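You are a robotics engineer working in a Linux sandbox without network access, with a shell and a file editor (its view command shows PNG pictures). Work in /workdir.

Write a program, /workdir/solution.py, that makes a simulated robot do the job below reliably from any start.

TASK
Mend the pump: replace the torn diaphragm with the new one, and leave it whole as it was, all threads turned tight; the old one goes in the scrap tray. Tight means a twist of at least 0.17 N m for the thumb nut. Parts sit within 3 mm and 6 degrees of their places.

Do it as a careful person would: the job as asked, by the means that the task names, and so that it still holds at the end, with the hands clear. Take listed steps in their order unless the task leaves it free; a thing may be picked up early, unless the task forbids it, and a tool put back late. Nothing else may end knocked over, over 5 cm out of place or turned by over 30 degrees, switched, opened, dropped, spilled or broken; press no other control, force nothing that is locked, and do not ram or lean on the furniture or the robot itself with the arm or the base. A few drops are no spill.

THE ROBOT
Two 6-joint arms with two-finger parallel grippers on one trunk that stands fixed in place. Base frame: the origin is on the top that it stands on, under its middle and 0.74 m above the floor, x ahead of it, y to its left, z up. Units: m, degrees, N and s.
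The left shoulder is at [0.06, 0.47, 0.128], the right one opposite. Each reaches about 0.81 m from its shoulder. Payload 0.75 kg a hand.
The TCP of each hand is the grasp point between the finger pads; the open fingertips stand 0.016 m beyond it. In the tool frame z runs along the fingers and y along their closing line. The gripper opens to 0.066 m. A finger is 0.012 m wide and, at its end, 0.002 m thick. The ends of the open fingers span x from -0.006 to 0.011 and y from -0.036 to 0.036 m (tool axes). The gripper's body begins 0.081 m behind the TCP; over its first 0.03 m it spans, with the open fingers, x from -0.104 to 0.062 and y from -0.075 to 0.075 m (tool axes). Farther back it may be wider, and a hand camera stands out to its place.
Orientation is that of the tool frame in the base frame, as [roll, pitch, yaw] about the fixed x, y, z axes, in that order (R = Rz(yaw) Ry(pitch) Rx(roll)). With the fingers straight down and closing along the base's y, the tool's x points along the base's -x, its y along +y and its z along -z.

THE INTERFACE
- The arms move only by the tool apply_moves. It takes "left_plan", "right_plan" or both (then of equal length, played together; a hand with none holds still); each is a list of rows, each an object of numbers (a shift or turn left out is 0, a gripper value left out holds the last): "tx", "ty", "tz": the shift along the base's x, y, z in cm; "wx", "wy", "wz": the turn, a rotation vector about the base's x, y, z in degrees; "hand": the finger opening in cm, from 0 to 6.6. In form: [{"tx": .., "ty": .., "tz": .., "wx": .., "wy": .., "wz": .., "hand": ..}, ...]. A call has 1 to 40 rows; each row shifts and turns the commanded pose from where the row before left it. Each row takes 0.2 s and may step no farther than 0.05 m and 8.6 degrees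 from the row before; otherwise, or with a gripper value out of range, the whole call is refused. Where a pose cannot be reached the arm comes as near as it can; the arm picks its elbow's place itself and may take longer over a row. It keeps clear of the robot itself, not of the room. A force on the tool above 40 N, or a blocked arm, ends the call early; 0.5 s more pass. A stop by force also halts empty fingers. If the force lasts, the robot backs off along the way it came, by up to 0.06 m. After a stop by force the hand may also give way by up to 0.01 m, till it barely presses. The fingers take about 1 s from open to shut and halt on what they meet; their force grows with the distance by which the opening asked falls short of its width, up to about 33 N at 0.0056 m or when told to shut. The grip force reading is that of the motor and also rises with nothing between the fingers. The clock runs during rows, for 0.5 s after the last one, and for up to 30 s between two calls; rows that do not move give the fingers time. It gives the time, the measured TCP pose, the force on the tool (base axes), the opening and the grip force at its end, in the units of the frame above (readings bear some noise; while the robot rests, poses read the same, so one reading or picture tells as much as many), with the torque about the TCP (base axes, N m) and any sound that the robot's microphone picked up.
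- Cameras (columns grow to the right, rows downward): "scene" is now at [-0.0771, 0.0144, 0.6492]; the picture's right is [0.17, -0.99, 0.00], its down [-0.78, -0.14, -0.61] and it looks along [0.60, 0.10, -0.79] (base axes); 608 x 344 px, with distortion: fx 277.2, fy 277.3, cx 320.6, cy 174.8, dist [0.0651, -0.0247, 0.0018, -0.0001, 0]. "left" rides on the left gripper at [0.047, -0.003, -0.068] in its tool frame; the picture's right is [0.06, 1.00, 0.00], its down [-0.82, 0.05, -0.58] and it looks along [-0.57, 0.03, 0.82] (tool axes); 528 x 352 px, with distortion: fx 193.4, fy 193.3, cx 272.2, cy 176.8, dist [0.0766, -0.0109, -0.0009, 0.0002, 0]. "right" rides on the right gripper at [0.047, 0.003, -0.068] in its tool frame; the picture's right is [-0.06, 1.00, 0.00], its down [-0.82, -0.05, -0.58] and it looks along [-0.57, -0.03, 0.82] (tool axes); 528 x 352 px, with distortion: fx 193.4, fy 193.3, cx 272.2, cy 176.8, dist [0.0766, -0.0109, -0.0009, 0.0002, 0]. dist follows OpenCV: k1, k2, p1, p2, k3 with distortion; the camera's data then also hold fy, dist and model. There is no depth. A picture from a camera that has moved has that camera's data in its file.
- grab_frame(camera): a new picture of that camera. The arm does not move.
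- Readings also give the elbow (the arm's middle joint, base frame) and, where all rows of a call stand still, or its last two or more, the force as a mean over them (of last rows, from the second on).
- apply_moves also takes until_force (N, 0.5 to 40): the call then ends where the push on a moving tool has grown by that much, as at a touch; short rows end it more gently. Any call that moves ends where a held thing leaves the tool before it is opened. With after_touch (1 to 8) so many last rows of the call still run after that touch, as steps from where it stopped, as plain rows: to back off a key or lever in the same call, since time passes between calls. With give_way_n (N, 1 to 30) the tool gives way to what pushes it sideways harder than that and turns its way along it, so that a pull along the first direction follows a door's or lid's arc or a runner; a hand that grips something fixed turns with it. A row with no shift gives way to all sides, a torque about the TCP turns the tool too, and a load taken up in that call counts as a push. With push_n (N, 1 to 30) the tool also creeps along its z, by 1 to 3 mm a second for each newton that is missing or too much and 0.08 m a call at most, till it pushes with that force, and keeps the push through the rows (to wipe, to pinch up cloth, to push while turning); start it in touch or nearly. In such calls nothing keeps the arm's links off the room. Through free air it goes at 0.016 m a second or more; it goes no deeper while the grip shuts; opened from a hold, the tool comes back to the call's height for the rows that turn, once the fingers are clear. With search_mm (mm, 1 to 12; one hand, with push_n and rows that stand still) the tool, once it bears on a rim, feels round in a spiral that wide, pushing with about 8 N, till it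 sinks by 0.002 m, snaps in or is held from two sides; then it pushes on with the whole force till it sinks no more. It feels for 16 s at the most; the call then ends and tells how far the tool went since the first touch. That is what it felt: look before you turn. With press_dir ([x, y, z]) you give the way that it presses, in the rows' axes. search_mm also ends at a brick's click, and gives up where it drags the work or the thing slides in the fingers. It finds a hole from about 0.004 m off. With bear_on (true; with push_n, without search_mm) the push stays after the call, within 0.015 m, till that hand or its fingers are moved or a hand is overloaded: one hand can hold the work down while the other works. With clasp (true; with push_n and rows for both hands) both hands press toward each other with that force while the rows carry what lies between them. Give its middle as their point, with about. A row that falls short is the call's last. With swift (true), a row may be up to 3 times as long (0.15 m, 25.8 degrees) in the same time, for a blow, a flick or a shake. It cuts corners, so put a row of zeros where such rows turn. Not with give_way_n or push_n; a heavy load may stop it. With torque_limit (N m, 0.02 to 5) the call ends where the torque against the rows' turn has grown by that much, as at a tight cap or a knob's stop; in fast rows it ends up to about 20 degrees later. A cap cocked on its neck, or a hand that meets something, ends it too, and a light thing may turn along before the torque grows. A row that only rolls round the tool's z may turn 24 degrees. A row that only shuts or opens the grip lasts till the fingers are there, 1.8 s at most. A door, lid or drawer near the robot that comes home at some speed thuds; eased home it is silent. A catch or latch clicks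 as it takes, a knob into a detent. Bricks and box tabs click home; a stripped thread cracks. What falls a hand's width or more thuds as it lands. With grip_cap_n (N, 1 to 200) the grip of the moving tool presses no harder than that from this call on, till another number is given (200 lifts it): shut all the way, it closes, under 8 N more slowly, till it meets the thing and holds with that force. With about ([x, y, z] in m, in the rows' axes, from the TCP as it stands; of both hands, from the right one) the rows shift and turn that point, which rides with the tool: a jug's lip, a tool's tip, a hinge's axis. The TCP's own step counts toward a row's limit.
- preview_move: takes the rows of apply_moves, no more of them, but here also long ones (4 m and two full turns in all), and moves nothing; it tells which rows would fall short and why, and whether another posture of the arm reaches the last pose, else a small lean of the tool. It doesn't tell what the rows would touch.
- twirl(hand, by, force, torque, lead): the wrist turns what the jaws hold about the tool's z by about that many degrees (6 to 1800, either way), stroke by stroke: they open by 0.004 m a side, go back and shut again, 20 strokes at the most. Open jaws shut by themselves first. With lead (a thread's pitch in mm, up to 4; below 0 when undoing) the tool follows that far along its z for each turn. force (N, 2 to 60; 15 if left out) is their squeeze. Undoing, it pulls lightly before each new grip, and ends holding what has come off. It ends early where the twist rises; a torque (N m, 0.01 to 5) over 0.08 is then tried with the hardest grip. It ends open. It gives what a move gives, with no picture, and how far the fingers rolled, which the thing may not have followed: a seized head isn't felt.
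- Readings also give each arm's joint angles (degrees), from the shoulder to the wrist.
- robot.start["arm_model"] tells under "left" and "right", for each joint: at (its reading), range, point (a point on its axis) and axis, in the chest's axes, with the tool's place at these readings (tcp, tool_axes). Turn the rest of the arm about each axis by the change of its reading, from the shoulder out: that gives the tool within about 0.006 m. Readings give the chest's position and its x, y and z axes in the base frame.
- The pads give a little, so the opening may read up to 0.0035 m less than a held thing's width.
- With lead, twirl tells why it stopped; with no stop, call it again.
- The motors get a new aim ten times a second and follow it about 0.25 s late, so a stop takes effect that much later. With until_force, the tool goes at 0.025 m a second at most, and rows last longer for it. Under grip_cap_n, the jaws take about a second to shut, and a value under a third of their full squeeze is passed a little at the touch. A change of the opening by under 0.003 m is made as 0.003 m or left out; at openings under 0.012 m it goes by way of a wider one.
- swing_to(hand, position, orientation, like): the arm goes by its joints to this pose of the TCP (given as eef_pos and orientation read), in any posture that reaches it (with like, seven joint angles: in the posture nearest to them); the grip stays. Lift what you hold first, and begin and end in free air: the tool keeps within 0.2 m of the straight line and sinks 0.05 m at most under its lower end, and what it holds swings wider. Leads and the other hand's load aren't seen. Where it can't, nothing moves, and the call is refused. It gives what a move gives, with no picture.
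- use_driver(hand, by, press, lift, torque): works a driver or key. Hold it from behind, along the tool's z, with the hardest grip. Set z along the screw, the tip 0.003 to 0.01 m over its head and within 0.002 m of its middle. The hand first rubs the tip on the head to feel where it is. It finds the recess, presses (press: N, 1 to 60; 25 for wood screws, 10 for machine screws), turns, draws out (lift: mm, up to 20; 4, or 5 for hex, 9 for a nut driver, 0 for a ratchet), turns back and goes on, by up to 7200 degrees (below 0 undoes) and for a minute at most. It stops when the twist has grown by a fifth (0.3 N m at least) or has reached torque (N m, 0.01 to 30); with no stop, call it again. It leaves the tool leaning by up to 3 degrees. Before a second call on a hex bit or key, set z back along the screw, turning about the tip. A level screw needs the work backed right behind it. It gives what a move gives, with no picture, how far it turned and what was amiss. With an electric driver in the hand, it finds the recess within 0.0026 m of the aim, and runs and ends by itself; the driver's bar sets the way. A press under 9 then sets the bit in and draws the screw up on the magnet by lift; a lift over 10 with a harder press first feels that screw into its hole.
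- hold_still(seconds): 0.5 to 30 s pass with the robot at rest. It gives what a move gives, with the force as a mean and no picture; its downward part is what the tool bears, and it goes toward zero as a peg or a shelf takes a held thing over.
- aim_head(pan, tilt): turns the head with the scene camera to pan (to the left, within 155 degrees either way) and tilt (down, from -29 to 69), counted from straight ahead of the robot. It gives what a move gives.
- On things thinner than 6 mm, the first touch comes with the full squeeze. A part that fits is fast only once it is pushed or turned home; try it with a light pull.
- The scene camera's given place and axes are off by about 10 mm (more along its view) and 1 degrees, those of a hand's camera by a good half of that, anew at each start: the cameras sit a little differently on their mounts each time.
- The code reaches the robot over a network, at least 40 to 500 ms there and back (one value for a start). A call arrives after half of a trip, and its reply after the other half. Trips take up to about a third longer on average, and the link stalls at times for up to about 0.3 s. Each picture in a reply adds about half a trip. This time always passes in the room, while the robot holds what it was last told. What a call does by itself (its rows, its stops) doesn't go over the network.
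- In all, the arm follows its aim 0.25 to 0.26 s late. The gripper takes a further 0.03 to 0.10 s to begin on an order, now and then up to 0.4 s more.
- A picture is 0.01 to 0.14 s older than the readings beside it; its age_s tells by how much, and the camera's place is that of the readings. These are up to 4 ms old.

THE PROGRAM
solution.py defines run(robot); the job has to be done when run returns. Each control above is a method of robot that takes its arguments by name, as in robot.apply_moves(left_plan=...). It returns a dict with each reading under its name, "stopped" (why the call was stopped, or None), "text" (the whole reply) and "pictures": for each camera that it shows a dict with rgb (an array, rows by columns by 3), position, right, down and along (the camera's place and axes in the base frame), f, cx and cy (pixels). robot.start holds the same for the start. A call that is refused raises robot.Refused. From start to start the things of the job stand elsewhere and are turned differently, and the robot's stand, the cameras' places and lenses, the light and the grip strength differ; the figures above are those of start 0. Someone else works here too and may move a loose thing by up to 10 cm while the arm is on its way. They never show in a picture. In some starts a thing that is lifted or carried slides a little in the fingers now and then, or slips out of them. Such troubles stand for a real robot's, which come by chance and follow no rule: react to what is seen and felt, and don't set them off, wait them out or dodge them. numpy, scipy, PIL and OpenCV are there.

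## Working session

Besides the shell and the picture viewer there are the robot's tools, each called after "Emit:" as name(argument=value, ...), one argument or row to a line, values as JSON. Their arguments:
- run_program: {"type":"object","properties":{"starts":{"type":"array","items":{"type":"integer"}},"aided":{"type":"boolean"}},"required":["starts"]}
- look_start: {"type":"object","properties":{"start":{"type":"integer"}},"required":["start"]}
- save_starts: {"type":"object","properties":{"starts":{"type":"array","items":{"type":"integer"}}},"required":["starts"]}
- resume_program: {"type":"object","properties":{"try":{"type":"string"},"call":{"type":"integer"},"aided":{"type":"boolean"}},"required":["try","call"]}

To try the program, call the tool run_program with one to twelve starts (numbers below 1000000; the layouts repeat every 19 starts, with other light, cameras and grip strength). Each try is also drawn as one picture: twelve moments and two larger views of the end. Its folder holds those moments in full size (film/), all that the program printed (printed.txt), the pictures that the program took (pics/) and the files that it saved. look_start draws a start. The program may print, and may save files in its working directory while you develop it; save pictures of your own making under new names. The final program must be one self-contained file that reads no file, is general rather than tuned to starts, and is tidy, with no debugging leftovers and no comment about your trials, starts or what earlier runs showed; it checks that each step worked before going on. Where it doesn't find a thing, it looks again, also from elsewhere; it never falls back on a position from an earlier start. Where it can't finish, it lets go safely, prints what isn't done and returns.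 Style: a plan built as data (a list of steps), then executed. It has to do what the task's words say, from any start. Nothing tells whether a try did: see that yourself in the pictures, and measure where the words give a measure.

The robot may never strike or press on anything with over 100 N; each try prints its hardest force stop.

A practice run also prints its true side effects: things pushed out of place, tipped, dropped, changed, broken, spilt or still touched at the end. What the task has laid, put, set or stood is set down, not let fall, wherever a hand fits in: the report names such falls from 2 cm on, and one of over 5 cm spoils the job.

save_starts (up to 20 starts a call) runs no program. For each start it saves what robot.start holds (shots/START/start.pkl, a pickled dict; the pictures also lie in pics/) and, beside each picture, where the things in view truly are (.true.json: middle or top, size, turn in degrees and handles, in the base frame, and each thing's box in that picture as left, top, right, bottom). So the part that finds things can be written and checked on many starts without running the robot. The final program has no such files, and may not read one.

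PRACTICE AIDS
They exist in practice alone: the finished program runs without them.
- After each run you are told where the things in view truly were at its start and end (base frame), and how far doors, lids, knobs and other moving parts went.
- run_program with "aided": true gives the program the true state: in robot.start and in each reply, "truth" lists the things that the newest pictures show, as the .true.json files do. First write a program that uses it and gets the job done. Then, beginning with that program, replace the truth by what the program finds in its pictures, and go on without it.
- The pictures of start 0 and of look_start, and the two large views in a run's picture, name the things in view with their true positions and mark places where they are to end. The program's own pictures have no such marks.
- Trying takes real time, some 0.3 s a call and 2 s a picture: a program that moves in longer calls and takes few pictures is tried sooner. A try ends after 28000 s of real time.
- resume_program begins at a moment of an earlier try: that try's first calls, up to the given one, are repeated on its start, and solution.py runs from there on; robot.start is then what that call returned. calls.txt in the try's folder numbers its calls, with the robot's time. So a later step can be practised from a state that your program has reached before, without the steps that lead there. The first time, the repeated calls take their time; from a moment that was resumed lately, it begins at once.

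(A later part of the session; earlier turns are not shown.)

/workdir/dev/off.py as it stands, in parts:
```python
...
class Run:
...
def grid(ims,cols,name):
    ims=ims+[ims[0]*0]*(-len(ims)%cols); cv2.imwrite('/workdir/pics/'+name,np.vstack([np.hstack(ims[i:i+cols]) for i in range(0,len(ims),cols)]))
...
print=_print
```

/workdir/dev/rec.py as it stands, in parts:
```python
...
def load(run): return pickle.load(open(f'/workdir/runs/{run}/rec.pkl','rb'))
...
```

Emit:
run_program(
  starts=[100,101,102,103,104,105,106,107,108,109,110,111],
  aided=true,
)

```text
start 100: the program ran to its end; ended at 1329 s after 809 calls; force stops 0; side effects: none; picture: runs/032_start100/film.png
truly, at the start (base frame, m): new diaphragm middle [0.061, 0.242, 0.006], turned -70.0 degrees; valve head middle [0.131, 0.046, 0.124], turned -135.0 degrees; thumb nut middle [0.131, 0.072, 0.146], turned -135.0 degrees; thumb nut middle [0.131, 0.02, 0.146], turned -135.0 degrees; torn diaphragm middle [0.131, 0.046, 0.104], turned -135.0 degrees; mend scrap top [0.06, -0.184, 0.004], turned -103.0 degrees; repair leaflet middle [0.432, 0.177, 0.133], turned -137.0 degrees
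truly, at the end (base frame, m): new diaphragm middle [0.131, 0.046, 0.104], turned -135.0 degrees; valve head middle [0.131, 0.046, 0.124], turned -135.0 degrees; thumb nut middle [0.131, 0.072, 0.147], turned 90.0 degrees; thumb nut middle [0.131, 0.02, 0.147], turned 19.0 degrees; torn diaphragm middle [0.057, -0.179, 0.01], turned 167.0 degrees; mend scrap top [0.06, -0.184, 0.004], turned -103.0 degrees; repair leaflet middle [0.432, 0.177, 0.133], turned -137.0 degrees
[200] take the second nut off: the second nut slipped out of the fingers
[308] put the torn diaphragm in the scrap tray: the fingers missed the torn diaphragm
[469] put the head back: the head slipped out of the fingers
[809] The pump is mended.
calls 809 real 939 s {'aim_head': 8, 'grab_frame': 55, 'swing_to': 4, 'apply_moves': 830} cpu 41

start 101: the program ran to its end; ended at 1155 s after 740 calls; force stops 0; side effects: none; picture: runs/032_start101/film.png
truly, at the start (base frame, m): new diaphragm middle [0.114, -0.035, 0.006], turned 14.0 degrees; valve head middle [0.152, 0.095, 0.124], turned 45.0 degrees; thumb nut middle [0.152, 0.069, 0.146], turned 45.0 degrees; thumb nut middle [0.152, 0.122, 0.146], turned 45.0 degrees; torn diaphragm middle [0.152, 0.095, 0.104], turned 45.0 degrees; mend scrap top [0.263, 0.371, 0.004], turned 71.0 degrees; scrap tray middle [0.263, 0.371, 0.015], turned 71.0 degrees
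truly, at the end (base frame, m): new diaphragm middle [0.153, 0.095, 0.104], turned 45.0 degrees; valve head middle [0.152, 0.095, 0.124], turned 45.0 degrees; thumb nut middle [0.152, 0.069, 0.147], turned -33.0 degrees; thumb nut middle [0.152, 0.122, 0.147], turned 41.0 degrees; torn diaphragm middle [0.263, 0.369, 0.01], turned 70.0 degrees; mend scrap top [0.263, 0.371, 0.004], turned 71.0 degrees; scrap tray middle [0.263, 0.371, 0.015], turned 71.0 degrees
[740] The pump is mended.
calls 740 real 825 s {'aim_head': 9, 'grab_frame': 51, 'swing_to': 5, 'apply_moves': 738} cpu 22

start 102: the program ran to its end; ended at 1388 s after 770 calls; force stops 0; side effects: none; picture: runs/032_start102/film.png
truly, at the start (base frame, m): new diaphragm middle [0.295, -0.285, 0.006], turned 62.0 degrees; valve head middle [0.09, -0.075, 0.124], turned 90.0 degrees; thumb nut middle [0.109, -0.093, 0.146], turned 90.0 degrees; thumb nut middle [0.072, -0.056, 0.146], turned 90.0 degrees; torn diaphragm middle [0.09, -0.075, 0.104], turned 90.0 degrees; mend scrap top [0.13, 0.137, 0.004], turned 78.0 degrees
truly, at the end (base frame, m): new diaphragm middle [0.09, -0.076, 0.104], turned 90.0 degrees; valve head middle [0.09, -0.075, 0.124], turned 90.0 degrees; thumb nut middle [0.108, -0.094, 0.147], turned 4.0 degrees; thumb nut middle [0.071, -0.057, 0.147], turned 6.0 degrees; torn diaphragm middle [0.136, 0.134, 0.01], turned 78.0 degrees; mend scrap top [0.13, 0.137, 0.004], turned 78.0 degrees
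[319] put the torn diaphragm in the scrap tray: the torn diaphragm does not lie as it did
[770] The pump is mended.
calls 770 real 949 s {'aim_head': 9, 'grab_frame': 59, 'swing_to': 4, 'apply_moves': 849} cpu 26

start 103: the program ran to its end; ended at 1266 s after 747 calls; force stops 0; side effects: none; picture: runs/032_start103/film.png
truly, at the start (base frame, m): new diaphragm middle [0.004, 0.13, 0.006], turned -78.0 degrees; valve head middle [0.131, 0.046, 0.124], turned -135.0 degrees; thumb nut middle [0.131, 0.072, 0.146], turned -135.0 degrees; thumb nut middle [0.131, 0.02, 0.146], turned -135.0 degrees; torn diaphragm middle [0.131, 0.046, 0.104], turned -135.0 degrees; mend scrap top [0.051, -0.17, 0.004], turned -160.0 degrees; repair leaflet middle [0.509, 0.125, 0.133], turned -118.0 degrees; scrap tray middle [0.051, -0.17, 0.015], turned -160.0 degrees
truly, at the end (base frame, m): new diaphragm middle [0.131, 0.045, 0.104], turned 45.0 degrees; valve head middle [0.131, 0.045, 0.124], turned -135.0 degrees; thumb nut middle [0.131, 0.072, 0.147], turned -175.0 degrees; thumb nut middle [0.131, 0.02, 0.147], turned 135.0 degrees; torn diaphragm middle [0.061, -0.174, 0.01], turned 18.0 degrees; mend scrap top [0.051, -0.17, 0.004], turned -160.0 degrees
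[747] The pump is mended.
calls 747 real 867 s {'aim_head': 9, 'grab_frame': 55, 'swing_to': 4, 'apply_moves': 774} cpu 24

start 104: the program ran to its end; ended at 1052 s after 659 calls; force stops 0; side effects: none; picture: runs/032_start104/film.png
truly, at the start (base frame, m): new diaphragm middle [0.234, 0.174, 0.006], turned -29.0 degrees; valve head middle [0.152, 0.095, 0.124], turned 45.0 degrees; thumb nut middle [0.152, 0.069, 0.146], turned 45.0 degrees; thumb nut middle [0.152, 0.122, 0.146], turned 45.0 degrees; torn diaphragm middle [0.152, 0.095, 0.104], turned 45.0 degrees; mend scrap top [0.303, 0.307, 0.004], turned 30.0 degrees; scrap tray middle [0.303, 0.307, 0.015], turned 30.0 degrees
truly, at the end (base frame, m): new diaphragm middle [0.152, 0.095, 0.104], turned -135.0 degrees; valve head middle [0.152, 0.095, 0.124], turned 45.0 degrees; thumb nut middle [0.152, 0.069, 0.147], turned -55.0 degrees; thumb nut middle [0.152, 0.122, 0.147], turned -53.0 degrees; torn diaphragm middle [0.301, 0.306, 0.01], turned 31.0 degrees; mend scrap top [0.303, 0.307, 0.004], turned 30.0 degrees; scrap tray middle [0.303, 0.307, 0.015], turned 30.0 degrees
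[659] The pump is mended.
calls 659 real 750 s {'aim_head': 9, 'grab_frame': 46, 'swing_to': 4, 'apply_moves': 666} cpu 23

start 105: the program ran to its end; ended at 1374 s after 669 calls; force stops 0; side effects: none; picture: runs/032_start105/film.png
truly, at the start (base frame, m): new diaphragm middle [0.192, -0.14, 0.006], turned -63.0 degrees; valve head middle [0.152, 0.095, 0.124], turned 45.0 degrees; thumb nut middle [0.152, 0.069, 0.146], turned 45.0 degrees; thumb nut middle [0.152, 0.122, 0.146], turned 45.0 degrees; torn diaphragm middle [0.152, 0.095, 0.104], turned 45.0 degrees; mend scrap top [0.351, 0.267, 0.004], turned 18.0 degrees; scrap tray middle [0.351, 0.267, 0.015], turned 18.0 degrees
truly, at the end (base frame, m): new diaphragm middle [0.152, 0.095, 0.104], turned -135.0 degrees; valve head middle [0.152, 0.096, 0.124], turned 45.0 degrees; thumb nut middle [0.152, 0.069, 0.147], turned -10.0 degrees; thumb nut middle [0.152, 0.122, 0.147], turned -20.0 degrees; torn diaphragm middle [0.35, 0.267, 0.01], turned 18.0 degrees; mend scrap top [0.351, 0.267, 0.004], turned 18.0 degrees; scrap tray middle [0.351, 0.267, 0.015], turned 18.0 degrees
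[669] The pump is mended.
calls 669 real 936 s {'aim_head': 10, 'grab_frame': 66, 'swing_to': 4, 'apply_moves': 830} cpu 24

start 106: the program ran to its end; ended at 1250 s after 730 calls; force stops 0; side effects: none; picture: runs/032_start106/film.png
truly, at the start (base frame, m): new diaphragm middle [0.08, -0.207, 0.006], turned -69.0 degrees; valve head middle [0.117, 0.06, 0.124], turned 45.0 degrees; thumb nut middle [0.117, 0.034, 0.146], turned 45.0 degrees; thumb nut middle [0.117, 0.086, 0.146], turned 45.0 degrees; torn diaphragm middle [0.117, 0.06, 0.104], turned 45.0 degrees; mend scrap top [0.322, 0.09, 0.004], turned 35.0 degrees; scrap tray middle [0.322, 0.09, 0.015], turned 35.0 degrees
truly, at the end (base frame, m): new diaphragm middle [0.117, 0.059, 0.104], turned -135.0 degrees; valve head middle [0.116, 0.061, 0.124], turned 45.0 degrees; thumb nut middle [0.117, 0.034, 0.147], turned -60.0 degrees; thumb nut middle [0.117, 0.086, 0.147], turned -44.0 degrees; torn diaphragm middle [0.321, 0.088, 0.01], turned 35.0 degrees; mend scrap top [0.322, 0.09, 0.004], turned 35.0 degrees
[730] The pump is mended.
calls 730 real 874 s {'aim_head': 9, 'grab_frame': 56, 'swing_to': 5, 'apply_moves': 779} cpu 25

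start 107: the program ran to its end; ended at 1410 s after 782 calls; force stops 0; side effects: none; picture: runs/032_start107/film.png
truly, at the start (base frame, m): new diaphragm middle [0.1, -0.087, 0.006], turned 55.0 degrees; valve head middle [0.117, 0.06, 0.124], turned 45.0 degrees; thumb nut middle [0.117, 0.034, 0.146], turned 45.0 degrees; thumb nut middle [0.117, 0.086, 0.146], turned 45.0 degrees; torn diaphragm middle [0.117, 0.06, 0.104], turned 45.0 degrees; mend scrap top [0.354, 0.168, 0.004], turned 22.0 degrees; scrap tray middle [0.354, 0.168, 0.015], turned 22.0 degrees
truly, at the end (base frame, m): new diaphragm middle [0.116, 0.06, 0.104], turned 45.0 degrees; valve head middle [0.116, 0.06, 0.124], turned 44.0 degrees; thumb nut middle [0.117, 0.034, 0.147], turned -85.0 degrees; thumb nut middle [0.117, 0.086, 0.147], turned -42.0 degrees; torn diaphragm middle [0.352, 0.167, 0.01], turned 22.0 degrees; mend scrap top [0.354, 0.168, 0.004], turned 22.0 degrees
[383] put the head back: the head does not sit well in the fingers
[474] put the first nut on and run it down: the first nut slipped out of the fingers
[782] The pump is mended.
calls 782 real 998 s {'aim_head': 9, 'grab_frame': 68, 'swing_to': 5, 'apply_moves': 889} cpu 26

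start 108: the program ran to its end; ended at 1265 s after 706 calls; force stops 0; side effects: none; picture: runs/032_start108/film.png
truly, at the start (base frame, m): new diaphragm middle [0.121, -0.243, 0.006], turned -147.0 degrees; valve head middle [0.117, 0.06, 0.124], turned 45.0 degrees; thumb nut middle [0.117, 0.034, 0.146], turned 45.0 degrees; thumb nut middle [0.117, 0.086, 0.146], turned 45.0 degrees; torn diaphragm middle [0.117, 0.06, 0.104], turned 45.0 degrees; mend scrap top [0.191, 0.243, 0.004], turned 50.0 degrees; scrap tray middle [0.191, 0.243, 0.015], turned 50.0 degrees
truly, at the end (base frame, m): new diaphragm middle [0.117, 0.06, 0.104], turned -135.0 degrees; valve head middle [0.116, 0.061, 0.124], turned 45.0 degrees; thumb nut middle [0.117, 0.034, 0.147], turned -31.0 degrees; thumb nut middle [0.117, 0.086, 0.147], turned -34.0 degrees; torn diaphragm middle [0.192, 0.245, 0.01], turned 52.0 degrees; mend scrap top [0.191, 0.243, 0.004], turned 50.0 degrees; scrap tray middle [0.191, 0.243, 0.015], turned 50.0 degrees
[706] The pump is mended.
calls 706 real 885 s {'aim_head': 9, 'grab_frame': 62, 'swing_to': 4, 'apply_moves': 784} cpu 23

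start 109: the program ran to its end; ended at 1378 s after 763 calls; force stops 0; side effects: none; picture: runs/032_start109/film.png
truly, at the start (base frame, m): new diaphragm middle [0.194, 0.287, 0.006], turned 51.0 degrees; valve head middle [0.131, 0.046, 0.124], turned -135.0 degrees; thumb nut middle [0.131, 0.072, 0.146], turned -135.0 degrees; thumb nut middle [0.131, 0.02, 0.146], turned -135.0 degrees; torn diaphragm middle [0.131, 0.046, 0.104], turned -135.0 degrees; mend scrap top [0.046, -0.192, 0.004], turned -158.0 degrees; repair leaflet middle [0.435, 0.112, 0.133], turned -139.0 degrees; scrap tray middle [0.046, -0.192, 0.015], turned -158.0 degrees
truly, at the end (base frame, m): new diaphragm middle [0.131, 0.046, 0.104], turned 45.0 degrees; valve head middle [0.131, 0.046, 0.124], turned -134.0 degrees; thumb nut middle [0.131, 0.072, 0.147], turned 179.0 degrees; thumb nut middle [0.131, 0.02, 0.147], turned 98.0 degrees; torn diaphragm middle [0.052, -0.19, 0.01], turned 114.0 degrees; mend scrap top [0.046, -0.192, 0.004], turned -158.0 degrees
[356] put the torn diaphragm in the scrap tray: the torn diaphragm slipped out of the fingers
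[763] The pump is mended.
calls 763 real 965 s {'aim_head': 10, 'grab_frame': 73, 'swing_to': 4, 'apply_moves': 843} cpu 33

start 110: the program ran to its end; ended at 1279 s after 737 calls; force stops 0; side effects: none; picture: runs/032_start110/film.png
truly, at the start (base frame, m): new diaphragm middle [0.112, -0.061, 0.006], turned -49.0 degrees; valve head middle [0.117, 0.06, 0.124], turned 45.0 degrees; thumb nut middle [0.117, 0.034, 0.146], turned 45.0 degrees; thumb nut middle [0.117, 0.086, 0.146], turned 45.0 degrees; torn diaphragm middle [0.117, 0.06, 0.104], turned 45.0 degrees; mend scrap top [0.363, 0.161, 0.004], turned 41.0 degrees; scrap tray middle [0.363, 0.161, 0.015], turned 41.0 degrees
truly, at the end (base frame, m): new diaphragm middle [0.117, 0.06, 0.104], turned -135.0 degrees; valve head middle [0.117, 0.061, 0.124], turned 45.0 degrees; thumb nut middle [0.117, 0.034, 0.147], turned -14.0 degrees; thumb nut middle [0.117, 0.086, 0.147], turned -61.0 degrees; torn diaphragm middle [0.362, 0.159, 0.01], turned 43.0 degrees; mend scrap top [0.363, 0.161, 0.004], turned 41.0 degrees
[737] The pump is mended.
calls 737 real 904 s {'aim_head': 9, 'grab_frame': 55, 'swing_to': 6, 'apply_moves': 811} cpu 23

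start 111: the program ran to its end; ended at 1301 s after 809 calls; force stops 0; side effects: none; picture: runs/032_start111/film.png
truly, at the start (base frame, m): new diaphragm middle [0.276, -0.174, 0.006], turned 122.0 degrees; valve head middle [0.09, -0.075, 0.124], turned 90.0 degrees; thumb nut middle [0.108, -0.094, 0.146], turned 90.0 degrees; thumb nut middle [0.071, -0.057, 0.146], turned 90.0 degrees; torn diaphragm middle [0.09, -0.075, 0.104], turned 90.0 degrees; mend scrap top [0.136, 0.101, 0.004], turned 91.0 degrees
truly, at the end (base frame, m): new diaphragm middle [0.089, -0.074, 0.104], turned 90.0 degrees; valve head middle [0.089, -0.074, 0.124], turned 90.0 degrees; thumb nut middle [0.108, -0.094, 0.147], turned -111.0 degrees; thumb nut middle [0.071, -0.057, 0.147], turned -7.0 degrees; torn diaphragm middle [0.144, 0.108, 0.01], turned -87.0 degrees; mend scrap top [0.136, 0.101, 0.004], turned 91.0 degrees
[207] take the second nut off: the second nut slipped out of the fingers
[233] take the second nut off: the second nut slipped out of the fingers
[809] The pump is mended.
calls 809 real 911 s {'aim_head': 8, 'grab_frame': 56, 'swing_to': 6, 'apply_moves': 808} cpu 32
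```

View /workdir/runs/032_start100/film.png

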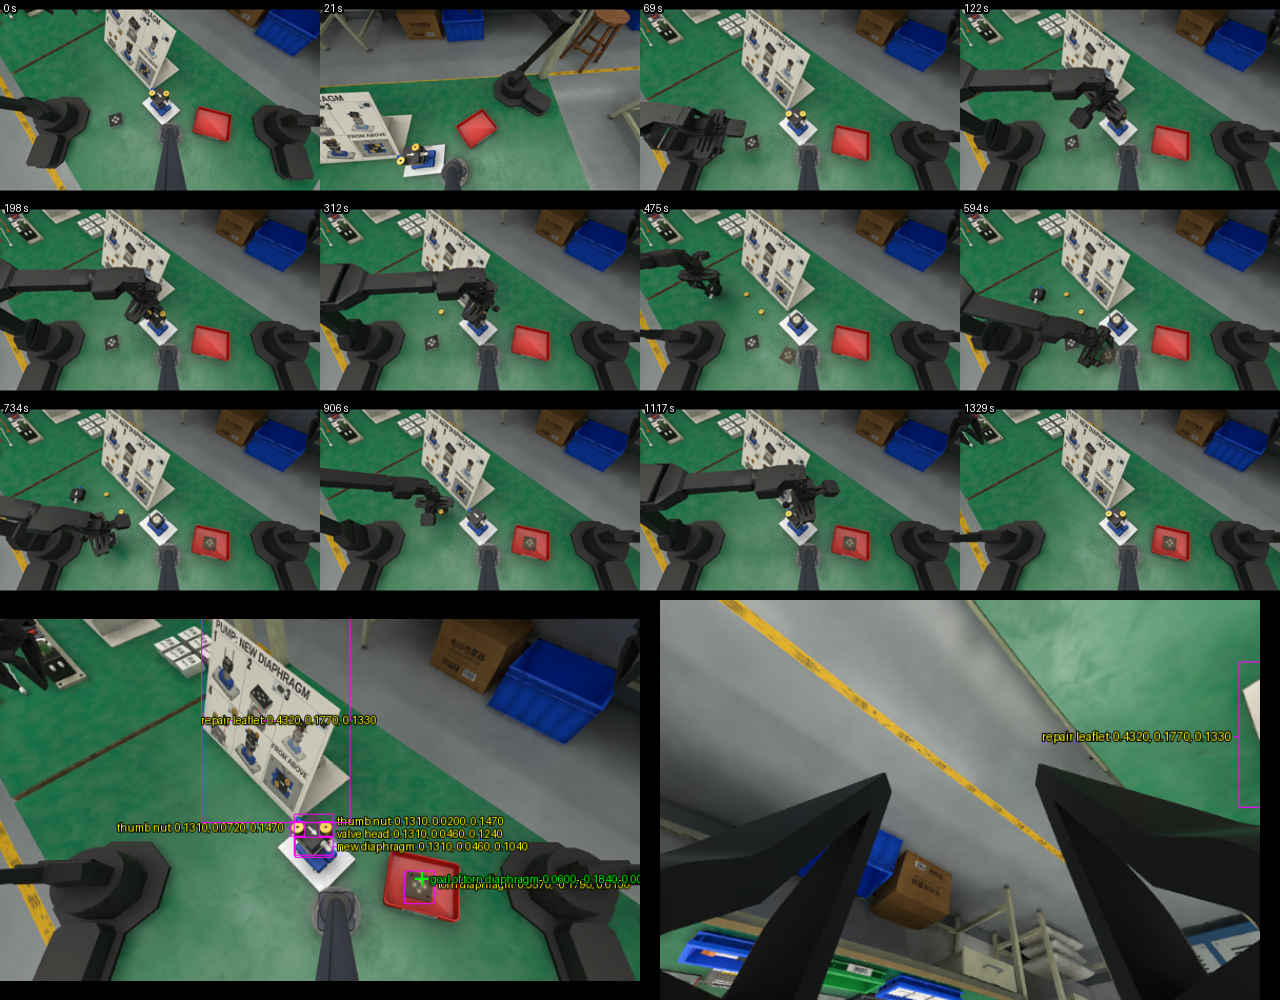

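```bash
cd /workdir; sed -n '/ 18[0-9] /,/ 23[0-9] > /p' runs/032_start100/trace.txt | cut -c1-190 | head -50; echo ...; awk '$1>=285 && $1<=345' runs/032_start100/trace.txt | cut -c1-190; cat dev/off.py
```

```text
 181     settle [-0.2  0.2 -0.2 -0.3  0.  -0.1]
 181 > shut_on left second nut
 183     roll 140 Mz -0.02 F[ 0.6 -0.4  0.4] gap 0.0224 True
 186     settle [ 0.   0.2 -1.1 -0.1  0.   0.3]
 186 > shut_on left second nut
 188     roll 140 Mz -0.05 F[-0.3 -1.3  0.2] gap 0.0224 True
 190     settle [ 0.1  0.3 -1.3 -0.2 -0.  -0.1]
 190 > shut_on left second nut
 192     roll 139 Mz -0.01 F[-0.3 -1.9  1.1] gap 0.0232 True
 196     settle [ 0.2 -0.7  0.1  0.1  0.  -0. ]
 196 > shut_on left second nut
 198     roll 140 Mz 0.0 F[ 1.3 -4.   4. ] gap 0.0232 True
 200    STOPPED apply_moves stopped in row 8 (left hand): the held thing left the tool; the commanded pose is now the measured one
 200 !! take the second nut off: the second nut slipped out of the fingers
 200 > recover
 203 > find second nut [124.7  17.1 167.9] y58.8 l0.3
 203     route left [array([130.,  72., 247.])]
 205       fit#15 q0.81 [ 0.2 -0.2 -0.2 -0.  -0.   0. ]
 205       fit#16 q0.79 [ 0.3 -0.   2.2  0.1  0.1 -0. ]
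 205     seated second nut True [ 18.5  18.5 142.7]
 205 > undo second nut
 205     route left [array([133.,  15., 187.])]
 208       fit#17 q0.94 [ 0.  -0.3  0.2  0.   0.   0. ]
 210     settle [ 0.4  0.5 -0.7  0.2  0.1  0.1]
 216     lower [-0.3  0.1 -2.7  0.4  0.1  0.2] F[-0.3  2.7  0.7]
 217     settle [ 0.1  0.2 -0.6  0.1 -0.1  0.1]
 217 > shut_on left second nut
 219     roll -10 Mz -0.03 F[ 0.8  3.1 -0.2] gap 0.0224 True
 220     roll -0 Mz -0.01 F[ 1.6  2.6 -0.3] gap 0.0224 True
 221     roll 10 Mz 0.0 F[ 1.8  3.3 -0.4] gap 0.0224 True
 222     roll 20 Mz 0.0 F[ 0.2  2.7 -0.3] gap 0.0224 True
 226     settle [-0.4 -0.   0.3 -0.1 -0.   0.2]
 226 > shut_on left second nut
 228     roll 140 Mz -0.04 F[0.  2.2 0.4] gap 0.0228 True
 230     settle [ 0.3 -0.   1.1 -0.2 -0.2 -0.3]
 230 > shut_on left second nut
...
 288       fit#26 q0.64 [-0.2  0.2 -0.3  0.   0.   0. ]
 290     settle [-0.1  0.1 -1.9  0.  -0.1  0.1]
 305     lower [-0.1  0.5  0.1  0.1 -0.2  0.1] F[-0.5 -1.2  2.4]
 305     settle [-0.1  0.5  0.1  0.1 -0.2  0.1]
 306       fit#27 q0.51 [-0.4  0.1 -0.2  0.1  0.  -0. ]
 306 > shut_on left torn diaphragm
 308 !! put the torn diaphragm in the scrap tray: the fingers missed the torn diaphragm
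 308 > recover
 310 > scrap torn diaphragm
 310 > fetch torn diaphragm right
 310 > find torn diaphragm [125.4  42.5  97.3] y-135.6 l0.1
 310     route left [array([129.,  72., 248.])]
 312       fit#28 q0.90 [ 0.2 -0.3 -0.4 -0.  -0.  -0. ]
 312       fit#29 q0.33 [ 0.9 -0.4  0.   0.2  0.5  0.4]
 312     seated torn diaphragm False None
 312       search 0.97 [ 3.9 81.5  0. ] y60.0 l0.0 0.66 [  2.4 -40.    0. ] y50.0 l0.0
 312       fit#30 q0.83 [-0.9 -0.2 -1.  -3.7  1.2  2.1]
 312     track torn diaphragm [ 3.4 80.7 -1.1] y61.9 l3.4 [1.49, 0.03]
 312 > take_up torn diaphragm right
 312 > sight right torn diaphragm
 312     route left [array([301., 478., 333.])]
 313     route right [array([ 73., -41., 220.])]
 315       search 0.87 [ 0.4 83.7  0. ] y60.0 l0.0 0.66 [-56.6  -6.3   0. ] y60.0 l0.0
 315       fit#31 q0.83 [-0.6  0.3  0.2  0.6  2.   0.2]
 315     track torn diaphragm [ 1.2 84.3  0.1] y60.1 l1.4 [0.58, 0.05]
 315 > sight left torn diaphragm
 315     route right [array([ 300., -469.,  335.])]
 316     route left [array([ 63., 170., 220.]), array([ 64.,  84., 108.])]
 319       search 0.98 [ 4.2 81.3  0. ] y60.0 l0.0 0.76 [-93.3 -46.2   0. ] y40.0 l0.0
 319       fit#32 q0.88 [-0.  -0.8  0.5 -2.6  0.9  2.1]
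 319     track torn diaphragm [ 4.7 80.9  0.3] y62.0 l2.6 [1.77, 0.03]
 319     route left [array([ 62., 170., 220.]), array([ 63., 170., 220.]), array([12., 88., 60.])]
 325       search 0.99 [ 3.2 80.9  0. ] y60.0 l0.0 0.72 [-2.8 28.4  0. ] y50.0 l0.0
 325       fit#33 q0.94 [-0.1 -0.8  0.1  0.5 -0.5  1.8]
 325     track torn diaphragm [ 3.7 80.4  0.1] y61.8 l0.6 [1.52, 0.04]
 330     settle [-0.3  0.2  0.2  0.1  0.  -0. ]
 335     lower [-0.5  0.9 -0.3  0.4 -0.2 -0.2] F[-0.1 -0.3  2.3]
 341     settle [ 0.2  0.3 -0.5 -0.1  0.1 -0.1]
 342       search 0.98 [ 3.7 80.4  0. ] y60.0 l0.0 0.50 [65.2 38.4  0. ] y50.0 l0.0
 342       fit#34 q0.93 [ 0.4  0.1 -0.6  0.6  0.3  2. ]
 342     track torn diaphragm [ 3.7 80.8 -0.6] y62.0 l0.6 [1.55, 0.08]
 342 > shut_on left torn diaphragm
 345       fit#35 q0.80 [-0.  -0.   0.5 -0.  -0.6  0.2]
 345     grip [ -0.8  -0.   19.4   0.1 -22.1  -0.2] gap 0.0536 square False world [ 4.6 80.  40.5] y61.9 l0.5
 345 > lay_down left right
 345     route left [array([131., 179., 220.]), array([176.,  -7., 260.]), array([192., -73.,  63.])]
# offline access to a run's pictures with the present code
import os,pickle,numpy as np,cv2; os.environ['REPLAY']='1'
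exec(compile(open('/workdir/dev/pump.py').read()+open('/workdir/dev/tail.py').read(),'sol','exec'))
class Run:
    def __init__(s,run):
        d=f'/workdir/runs/{run}/'; s.start,s.L=pickle.load(open(d+'rec.pkl','rb')); s.snaps,s.free=pickle.load(open(d+'snaps.pkl','rb')); s.Refused=KeyError
        s.job=Job(s); s.job.free=s.free; s.looks=sorted(n for k,n in s.snaps if k=='look')
    def grab_frame(s,camera): return s.L[s.n-1][2]
    def at(s,n):
        s.n=n; _restore(s.job,s.snaps['look',n]); arm=s.job.arms[s.L[n-1][1]['camera']=='right']; return arm,arm.look()
    def truth(s,name): return [t for t in s.L[s.n-1][2].get('truth') or [] if name in t['name']]
def draw(view,shape,pose,covers=(),z=4,img=None,col=(255,0,255)):
    img=cv2.resize(view.picture['rgb'][...,::-1],None,fx=z,fy=z,interpolation=cv2.INTER_CUBIC) if img is None else img
    for p in visible_edges(view,shape,pose,covers)[1]: cv2.circle(img,tuple(np.rint((p+.5)*z-.5).astype(int).tolist()),1,col,-1)
    return img
def crop(img,c,r,z=4):
    x,y=np.rint(np.array(c)*z).astype(int); return cv2.getRectSubPix(img,(2*r*z,2*r*z),(float(x),float(y)))
def grid(ims,cols,name):
    ims=ims+[ims[0]*0]*(-len(ims)%cols); cv2.imwrite('/workdir/pics/'+name,np.vstack([np.hstack(ims[i:i+cols]) for i in range(0,len(ims),cols)]))
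def flush():
    _print('\n'.join(_OUT)); _OUT.clear()
print=_print
```

```bash
cd /workdir; awk '$1>=240 && $1<=290' runs/032_start100/trace.txt | cut -c1-190; cd dev; cat > t20.py <<'E'
import sys
from off import *
r=Run(sys.argv[1]); last=None
for i,(n,k,rep) in enumerate(r.L):
    if isinstance(rep,dict) and n=='grab_frame':
        for t in rep.get('truth') or []:
            if t['name']==sys.argv[2]:
                s=(t['centre'],t['yaw'],t['tilt'])
                if s!=last: print(i+1,rep['time_s'],s)
                last=s
E
python t20.py 032_start100 'torn diaphragm'
```

```text
 245     lower [ 0.7  0.2 12.5  0.  -0.1 -0.3] F[-2.8  1.6 12.7]
 248       fit#20 q0.76 [ 0.3 -0.   0.4  0.  -0.  -0. ]
 248     track second nut [300.8 309.9   0.2] y-60.0 l0.0 [1.0]
 248 STEP take the head off
 248 > take_off head
 248     route left [array([308., 315., 210.]), array([135.,  45., 186.])]
 252       fit#21 q0.81 [ 0.2  0.2  0.2  0.  -0.  -0. ]
 254     settle [-0.1  0.5 -2.3  0.1  0.  -0. ]
 263     lower [-0.2  0.8 -0.5  0.2  0.  -0.1] F[-0.1 -1.1  1.7]
 266     settle [-0.5 -0.2 -1.1 -0.1  0.1 -0.1]
 267       fit#22 q0.71 [ 0.5  0.   0.4 -0.  -0.  -0. ]
 267 > shut_on left head
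 270       fit#23 q0.92 [ 0.2 -0.1  0.2  0.1 -0.4  0.1]
 270     grip [  2.    0.1  25.4   0.6  -0.1 179.9] gap 0.0536 square True world [125.   43.  163.3] y-135.9 l0.2
 270 > lay_down left left
 270     route left [array([112., 175., 330.]), array([302., 457.,  69.])]
 271    SOUND ['heard: thud']
 273       fit#24 q0.79 [ 0.4 -0.  -6.6 -0.  -1.9 -0.3]
 273     grip [   2.4    0.1   31.9   -3.6    0.1 -179.8] gap 0.0536 square True world [301.4 449.6  38.8] y179.8 l1.9
 273     covered green 0.000
 273 > set_down left
 281     lower [ 0.3  0.1 13.1  0.  -0.1  0. ] F[-6.4  0.  21.3]
 284       fit#25 q1.00 [ 0.1  0.2  0.8 -0.  -0.1 -0.1]
 284     track head [300.2 449.9   0.6] y179.9 l0.0 [5.4, 4.64]
 284 STEP put the torn diaphragm in the scrap tray
 284 > scrap torn diaphragm
 284 > fetch torn diaphragm right
 284 > take_off torn diaphragm
 284     route left [array([112., 175., 220.]), array([135.,  42., 186.])]
 288       fit#26 q0.64 [-0.2  0.2 -0.3  0.   0.   0. ]
 290     settle [-0.1  0.1 -1.9  0.  -0.1  0.1]Traceback (most recent call last):
  File "/workdir/dev/t20.py", line 9, in <module>
    if s!=last: print(i+1,rep['time_s'],s)
                          ~~~^^^^^^^^^^
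KeyError: 'time_s'
```

```bash
cd /workdir/dev; sed -i "s/rep\['time_s'\],//" t20.py; python t20.py 032_start100 'torn diaphragm'; python t20.py 032_start100 'valve head' | head -12; cat > t21.py <<'E'
import sys
from off import *
r=Run(sys.argv[1]); ims=[]
for n in map(int,sys.argv[3:]):
    rep=r.L[n-1][2]; p=list(rep['pictures'].values())[0]; im=p['rgb'][...,::-1].copy(); im=cv2.resize(im,(528,352)); cv2.putText(im,str(n),(5,20),0,0.7,(0,255,255),2); ims.append(im)
grid(ims,int(sys.argv[2]),'v.png')
E
python t21.py 032_start100 3 252 267 270 273 288 306; python rec.py 032_start100 266 273 | cut -c1-260
```

```text
4 ([0.131, 0.046, 0.104], -135.0, 0)
270 ([0.131, 0.047, 0.158], -135.0, 1)
273 ([0.009, 0.083, 0.006], 62.0, 0)
345 ([0.01, 0.082, 0.047], 62.0, 2)
349 ([0.194, -0.065, 0.05], -150.0, 2)
357 ([0.196, -0.066, 0.006], -149.0, 0)
380 ([0.195, -0.066, 0.043], -149.0, 1)
385 ([0.186, -0.079, 0.184], 121.0, 2)
387 ([0.058, -0.18, 0.062], 166.0, 2)
397 ([0.057, -0.179, 0.01], 167.0, 0)
4 ([0.131, 0.046, 0.124], -135.0, 0)
270 ([0.131, 0.047, 0.178], -135.0, 1)
273 ([0.302, 0.455, 0.051], -179.0, 2)
284 ([0.3, 0.455, 0.014], -179.0, 0)
468 ([0.3, 0.456, 0.053], -180.0, 0)
473 ([0.31, 0.452, 0.014], -178.0, 0)
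502 ([0.31, 0.453, 0.055], -178.0, 0)
507 ([0.131, 0.047, 0.175], -135.0, 2)
513 ([0.131, 0.046, 0.165], -135.0, 0)
531 ([0.131, 0.046, 0.124], -135.0, 0)
266 apply l  3 rows [0.3 1.7 0.9 0. ]   t461 [134.4  44.9 132.7] F [ 0.3 -4.4 -0.7] Mz -0.03 gap 0.0661 0.0 
267 picture {'camera': 'left'}
268 apply l  4 rows [ 0.4 -2.3 -6.6 -0.2] 0 {'grip_cap_n': 16} t463 [134.6  44.9 132.7] F [ 0.8 -2.1  2.7] Mz 0.01 gap 0.0536 14.9 
269 apply l 17 rows [ 0.1  1.2 68.   0.5]   t467 [134.8  44.9 186.2] F [ 0.7 -0.4 -3.8] Mz 0.01 gap 0.0536 15.2 
270 picture {'camera': 'left'}
271 apply l 10 rows [-23.8 138.6 129.2   1. ]   t470 [112.1 176.2 330.7] F [ 0.8 -4.9  2.9] Mz 0.02 gap 0.0536 15.3 
272 apply l 22 rows [ 194.2  274.  -263.3  -46.6]   t475 [303.9 456.9  69.2] F [ 3.8 -0.5 -0.8] Mz 0.06 gap 0.0536 15.4 
273 picture {'camera': 'left'}
```

View /workdir/pics/v.png

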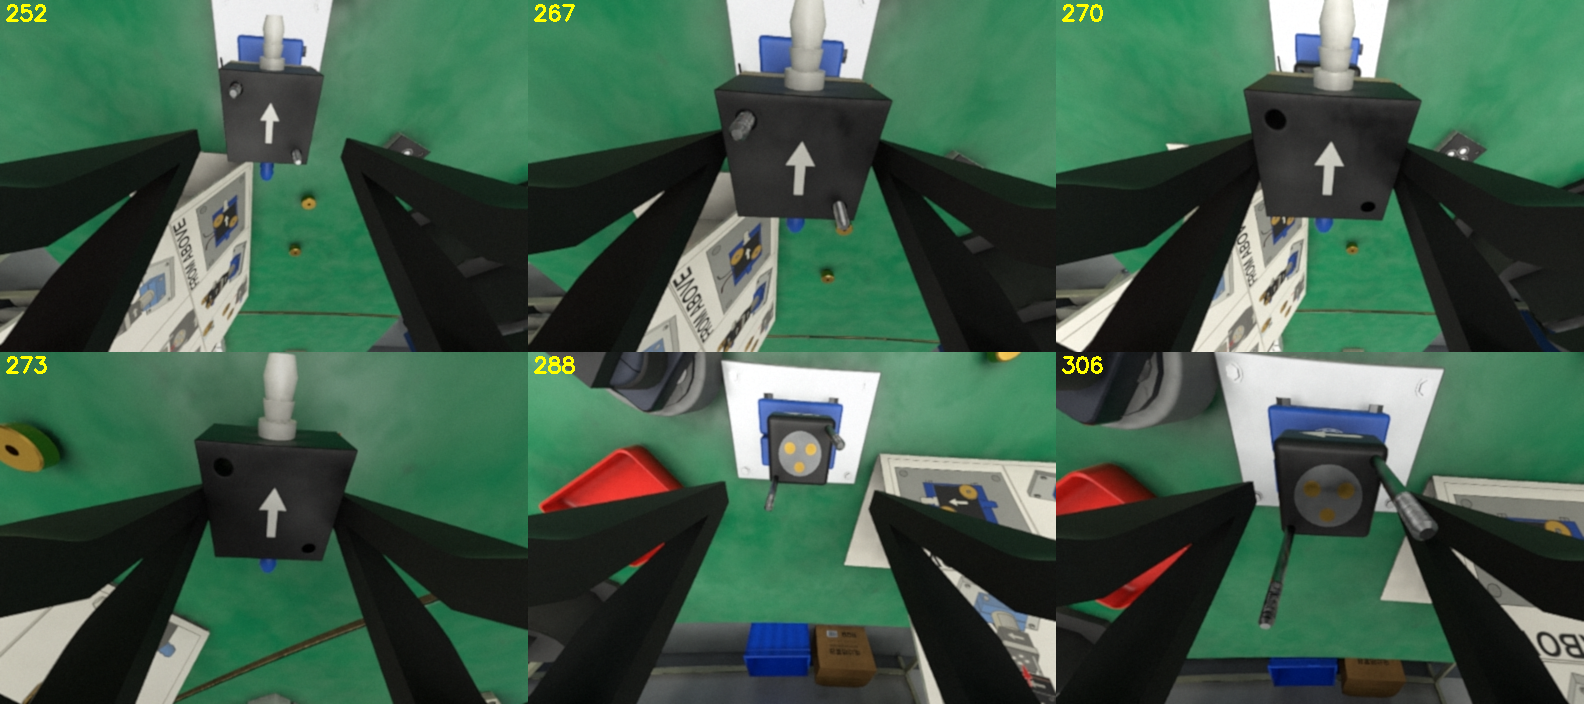

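```bash
cd /workdir; grep -l thud runs/*/trace.txt | while read f; do echo $f; grep -A3 thud $f | cut -c1-150 | grep 'thud\|!!'; done; cd dev; cat > t22.py <<'E'
import sys,glob,pickle,os,numpy as np
for d in sorted(glob.glob('/workdir/runs/0[23]*')):
    if not os.path.exists(d+'/rec.pkl'): continue
    try: start,L=pickle.load(open(d+'/rec.pkl','rb'))
    except Exception as e: continue
    for i,(n,k,rep) in enumerate(L):
        if isinstance(rep,dict) and n=='grab_frame':
            T={t['name']:t for t in rep.get('truth') or []}
            if 'valve head' in T and T['valve head']['centre'][2]>0.15:
                print(os.path.basename(d),i+1,T['valve head']['centre'],T['valve head']['tilt'],T.get('torn diaphragm',{}).get('centre')); break
E
python t22.py
```

```text
runs/031_start23/trace.txt
 313    SOUND ['heard: thud']
 313 !! put the torn diaphragm in the scrap tray: the torn diaphragm slipped out of the fingers
runs/031_start8/trace.txt
 121    SOUND ['heard: thud']
 121 !! take the first nut off: the first nut slipped out of the fingers
runs/032_start100/trace.txt
 271    SOUND ['heard: thud']
runs/032_start111/trace.txt
 207    SOUND ['heard: thud']
 207 !! take the second nut off: the second nut slipped out of the fingers
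028_start0 266 [0.152, 0.095, 0.179] 0 [0.152, 0.095, 0.104]
029_start1 319 [0.152, 0.094, 0.182] 0 [0.152, 0.095, 0.104]
029_start7 328 [0.09, -0.075, 0.179] 0 [0.09, -0.075, 0.104]
030_start0 319 [0.152, 0.095, 0.176] 0 [0.152, 0.096, 0.104]
030_start1 252 [0.152, 0.096, 0.179] 1 [0.151, 0.096, 0.104]
030_start13 250 [0.116, 0.061, 0.181] 0 [0.116, 0.06, 0.104]
030_start17 268 [0.362, -0.073, 0.183] 1 [0.361, -0.074, 0.104]
030_start23 255 [0.187, -0.132, 0.18] 1 [0.187, -0.131, 0.104]
030_start3 283 [0.131, 0.046, 0.178] 0 [0.131, 0.046, 0.104]
031_start0 217 [0.152, 0.093, 0.178] 0 [0.152, 0.096, 0.104]
031_start11 242 [0.116, 0.061, 0.182] 0 [0.116, 0.061, 0.104]
031_start14 251 [0.131, 0.045, 0.18] 0 [0.131, 0.046, 0.104]
031_start16 253 [0.09, -0.075, 0.176] 1 [0.09, -0.075, 0.104]
031_start17 254 [0.361, -0.074, 0.18] 0 [0.36, -0.075, 0.104]
031_start18 234 [0.117, 0.06, 0.18] 0 [0.117, 0.061, 0.104]
031_start2 247 [0.153, 0.095, 0.182] 0 [0.152, 0.095, 0.104]
031_start23 242 [0.188, -0.129, 0.178] 0 [0.188, -0.131, 0.104]
031_start3 272 [0.131, 0.044, 0.181] 0 [0.131, 0.046, 0.104]
031_start5 215 [0.131, 0.047, 0.178] 0 [0.131, 0.046, 0.104]
031_start7 261 [0.09, -0.075, 0.181] 0 [0.09, -0.075, 0.104]
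031_start8 282 [0.13, 0.045, 0.177] 0 [0.131, 0.046, 0.104]
032_start100 270 [0.131, 0.047, 0.178] 1 [0.131, 0.047, 0.158]
032_start101 237 [0.152, 0.094, 0.179] 1 [0.152, 0.096, 0.104]
032_start102 264 [0.09, -0.076, 0.18] 0 [0.09, -0.075, 0.104]
032_start103 248 [0.131, 0.045, 0.18] 0 [0.13, 0.046, 0.104]
032_start104 229 [0.152, 0.095, 0.179] 0 [0.152, 0.096, 0.104]
032_start105 214 [0.152, 0.094, 0.18] 0 [0.152, 0.095, 0.104]
032_start106 238 [0.117, 0.061, 0.18] 0 [0.117, 0.061, 0.104]
032_start107 240 [0.117, 0.058, 0.18] 0 [0.117, 0.06, 0.104]
032_start108 217 [0.116, 0.061, 0.179] 1 [0.116, 0.06, 0.104]
032_start109 250 [0.132, 0.045, 0.18] 0 [0.131, 0.046, 0.104]
032_start110 245 [0.117, 0.06, 0.181] 0 [0.116, 0.061, 0.104]
032_start111 295 [0.09, -0.076, 0.177] 0 [0.09, -0.075, 0.104]
```

```bash
cd /workdir/dev; cat > t23.py <<'E'
from off import *
ims=[]
for run,n in (('032_start100',267),('032_start100',270),('032_start103',248)):
    r=Run(run); rep=r.L[n-1][2]; p=list(rep['pictures'].values())[0]; im=p['rgb'][...,::-1]
    im=(255*(im/255.)**0.6).astype(np.uint8)
    ims.append(cv2.resize(im[20:240,160:400],None,fx=2.5,fy=2.5,interpolation=cv2.INTER_CUBIC))
    print([t for t in rep['truth'] if t['name'] in('valve head','torn diaphragm')])
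grid(ims,3,'v.png')
r=Run('032_start100')
for i in (267,268,270): print(r.L[i][2]['text'])
E
python t23.py; python - <<'E'
import cv2,numpy as np,glob
print(sorted(glob.glob('/workdir/runs/032_start100/film/*')))
E
```

```text
[{'name': 'valve head', 'centre': [0.131, 0.046, 0.124], 'size': [0.098, 0.054, 0.028], 'yaw': -135.0, 'tilt': 0, 'foot_top_z': [0.11, 0.138]}, {'name': 'torn diaphragm', 'centre': [0.131, 0.046, 0.104], 'size': [0.054, 0.054, 0.012], 'yaw': -135.0, 'tilt': 0, 'foot_top_z': [0.098, 0.11]}]
[{'name': 'valve head', 'centre': [0.131, 0.047, 0.178], 'size': [0.098, 0.054, 0.028], 'yaw': -135.0, 'tilt': 1, 'foot_top_z': [0.163, 0.192]}, {'name': 'torn diaphragm', 'centre': [0.131, 0.047, 0.158], 'size': [0.054, 0.054, 0.012], 'yaw': -135.0, 'tilt': 1, 'foot_top_z': [0.151, 0.164]}]
[{'name': 'valve head', 'centre': [0.131, 0.045, 0.18], 'size': [0.098, 0.054, 0.028], 'yaw': -135.0, 'tilt': 0, 'foot_top_z': [0.166, 0.194]}, {'name': 'torn diaphragm', 'centre': [0.13, 0.046, 0.104], 'size': [0.054, 0.054, 0.012], 'yaw': -135.0, 'tilt': 0, 'foot_top_z': [0.098, 0.11]}]
time_s: 462.9
left_eef_pos: [0.1346, 0.0449, 0.1327]
left_orientation: [-178.4, 2.3, -136.4]
left_force: [0.8, -2.1, 2.7]
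left_mean force: [0.34, -1.62, 0.91]
left_torque: [0.12, 0.12, 0.01]
left_finger_gap: 0.0536
left_gripper_force: 14.9
left_joint angles: [81.3, 15.9, 0.0, 87.3, -2.8, 76.8, 125.5]
left_elbow: [0.081, 0.3322, 0.4]
right_eef_pos: [0.3011, -0.4698, 0.336]
right_orientation: [180.0, 0.0, -179.7]
right_force: [-0.4, 0.2, 0.8]
right_mean force: [0.09, -0.04, -0.12]
right_torque: [-0.01, -0.01, 0.03]
right_finger_gap: 0.0661
right_gripper_force: 0.0
right_joint angles: [0.1, -18.7, 0.0, 88.4, -0.1, 110.4, -0.3]
right_elbow: [0.0198, -0.4701, 0.4309]
left joints allow a turn about the tool's z of: [300.0, -50.0]
chest position: [0.0, -0.0, 0.1279]
chest axes: [[1.0, 0.0, 0.0], [0.0, 1.0, 0.0], [0.0, 0.0, 1.0]]
head pan, tilt: [-0.1, 62.0]
time_s: 466.9
left_eef_pos: [0.1348, 0.0449, 0.1862]
left_orientation: [-178.8, 2.7, -136.2]
left_force: [0.7, -0.4, -3.8]
left_mean force: [0.18, -0.08, -4.05]
left_torque: [-0.14, 0.03, 0.01]
left_finger_gap: 0.0536
left_gripper_force: 15.2
left_joint angles: [81.3, 14.8, 0.0, 78.5, -2.8, 87.3, 125.2]
left_elbow: [0.08, 0.3378, 0.403]
right_eef_pos: [0.3011, -0.4698, 0.336]
right_orientation: [180.0, 0.0, -179.7]
right_force: [-0.1, 0.3, 0.1]
right_mean force: [0.01, 0.17, 0.15]
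right_torque: [0.03, -0.02, 0.01]
right_finger_gap: 0.0661
right_gripper_force: 0.1
right_joint angles: [0.1, -18.7, 0.0, 88.4, -0.1, 110.4, -0.3]
right_elbow: [0.0198, -0.4701, 0.4309]
left joints allow a turn about the tool's z of: [300.0, -50.0]
chest position: [0.0, -0.0, 0.1279]
chest axes: [[1.0, 0.0, 0.0], [0.0, 1.0, 0.0], [0.0, 0.0, 1.0]]
head pan, tilt: [-0.1, 62.0]
time_s: 470.2
left_eef_pos: [0.1121, 0.1762, 0.3307]
left_orientation: [-179.9, 0.2, -134.8]
left_force: [0.8, -4.9, 2.9]
left_mean force: [0.71, -4.08, 2.42]
left_torque: [-0.13, -0.06, 0.02]
left_finger_gap: 0.0536
left_gripper_force: 15.3
left_joint angles: [80.0, -8.5, 0.0, 79.7, -0.2, 108.8, 125.2]
left_elbow: [0.062, 0.456, 0.4339]
right_eef_pos: [0.3011, -0.4698, 0.336]
right_orientation: [180.0, 0.0, -179.7]
right_force: [-0.1, -0.5, 0.1]
right_mean force: [-0.2, -0.11, -0.22]
right_torque: [0.02, -0.01, 0.01]
right_finger_gap: 0.0661
right_gripper_force: 0.1
right_joint angles: [0.1, -18.7, 0.0, 88.4, -0.1, 110.4, -0.3]
right_elbow: [0.0198, -0.4701, 0.4309]
left joints allow a turn about the tool's z of: [300.0, -50.0]
chest position: [0.0, -0.0, 0.1279]
chest axes: [[1.0, 0.0, 0.0], [0.0, 1.0, 0.0], [0.0, 0.0, 1.0]]
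head pan, tilt: [-0.1, 62.0]
heard: thud
['/workdir/runs/032_start100/film/00_0s.png', '/workdir/runs/032_start100/film/01_21s.png', '/workdir/runs/032_start100/film/02_69s.png', '/workdir/runs/032_start100/film/03_122s.png', '/workdir/runs/032_start100/film/04_198s.png', '/workdir/runs/032_start100/film/05_312s.png', '/workdir/runs/032_start100/film/06_475s.png', '/workdir/runs/032_start100/film/07_594s.png', '/workdir/runs/032_start100/film/08_734s.png', '/workdir/runs/032_start100/film/09_906s.png', '/workdir/runs/032_start100/film/10_1117s.png', '/workdir/runs/032_start100/film/11_1329s.png']
```

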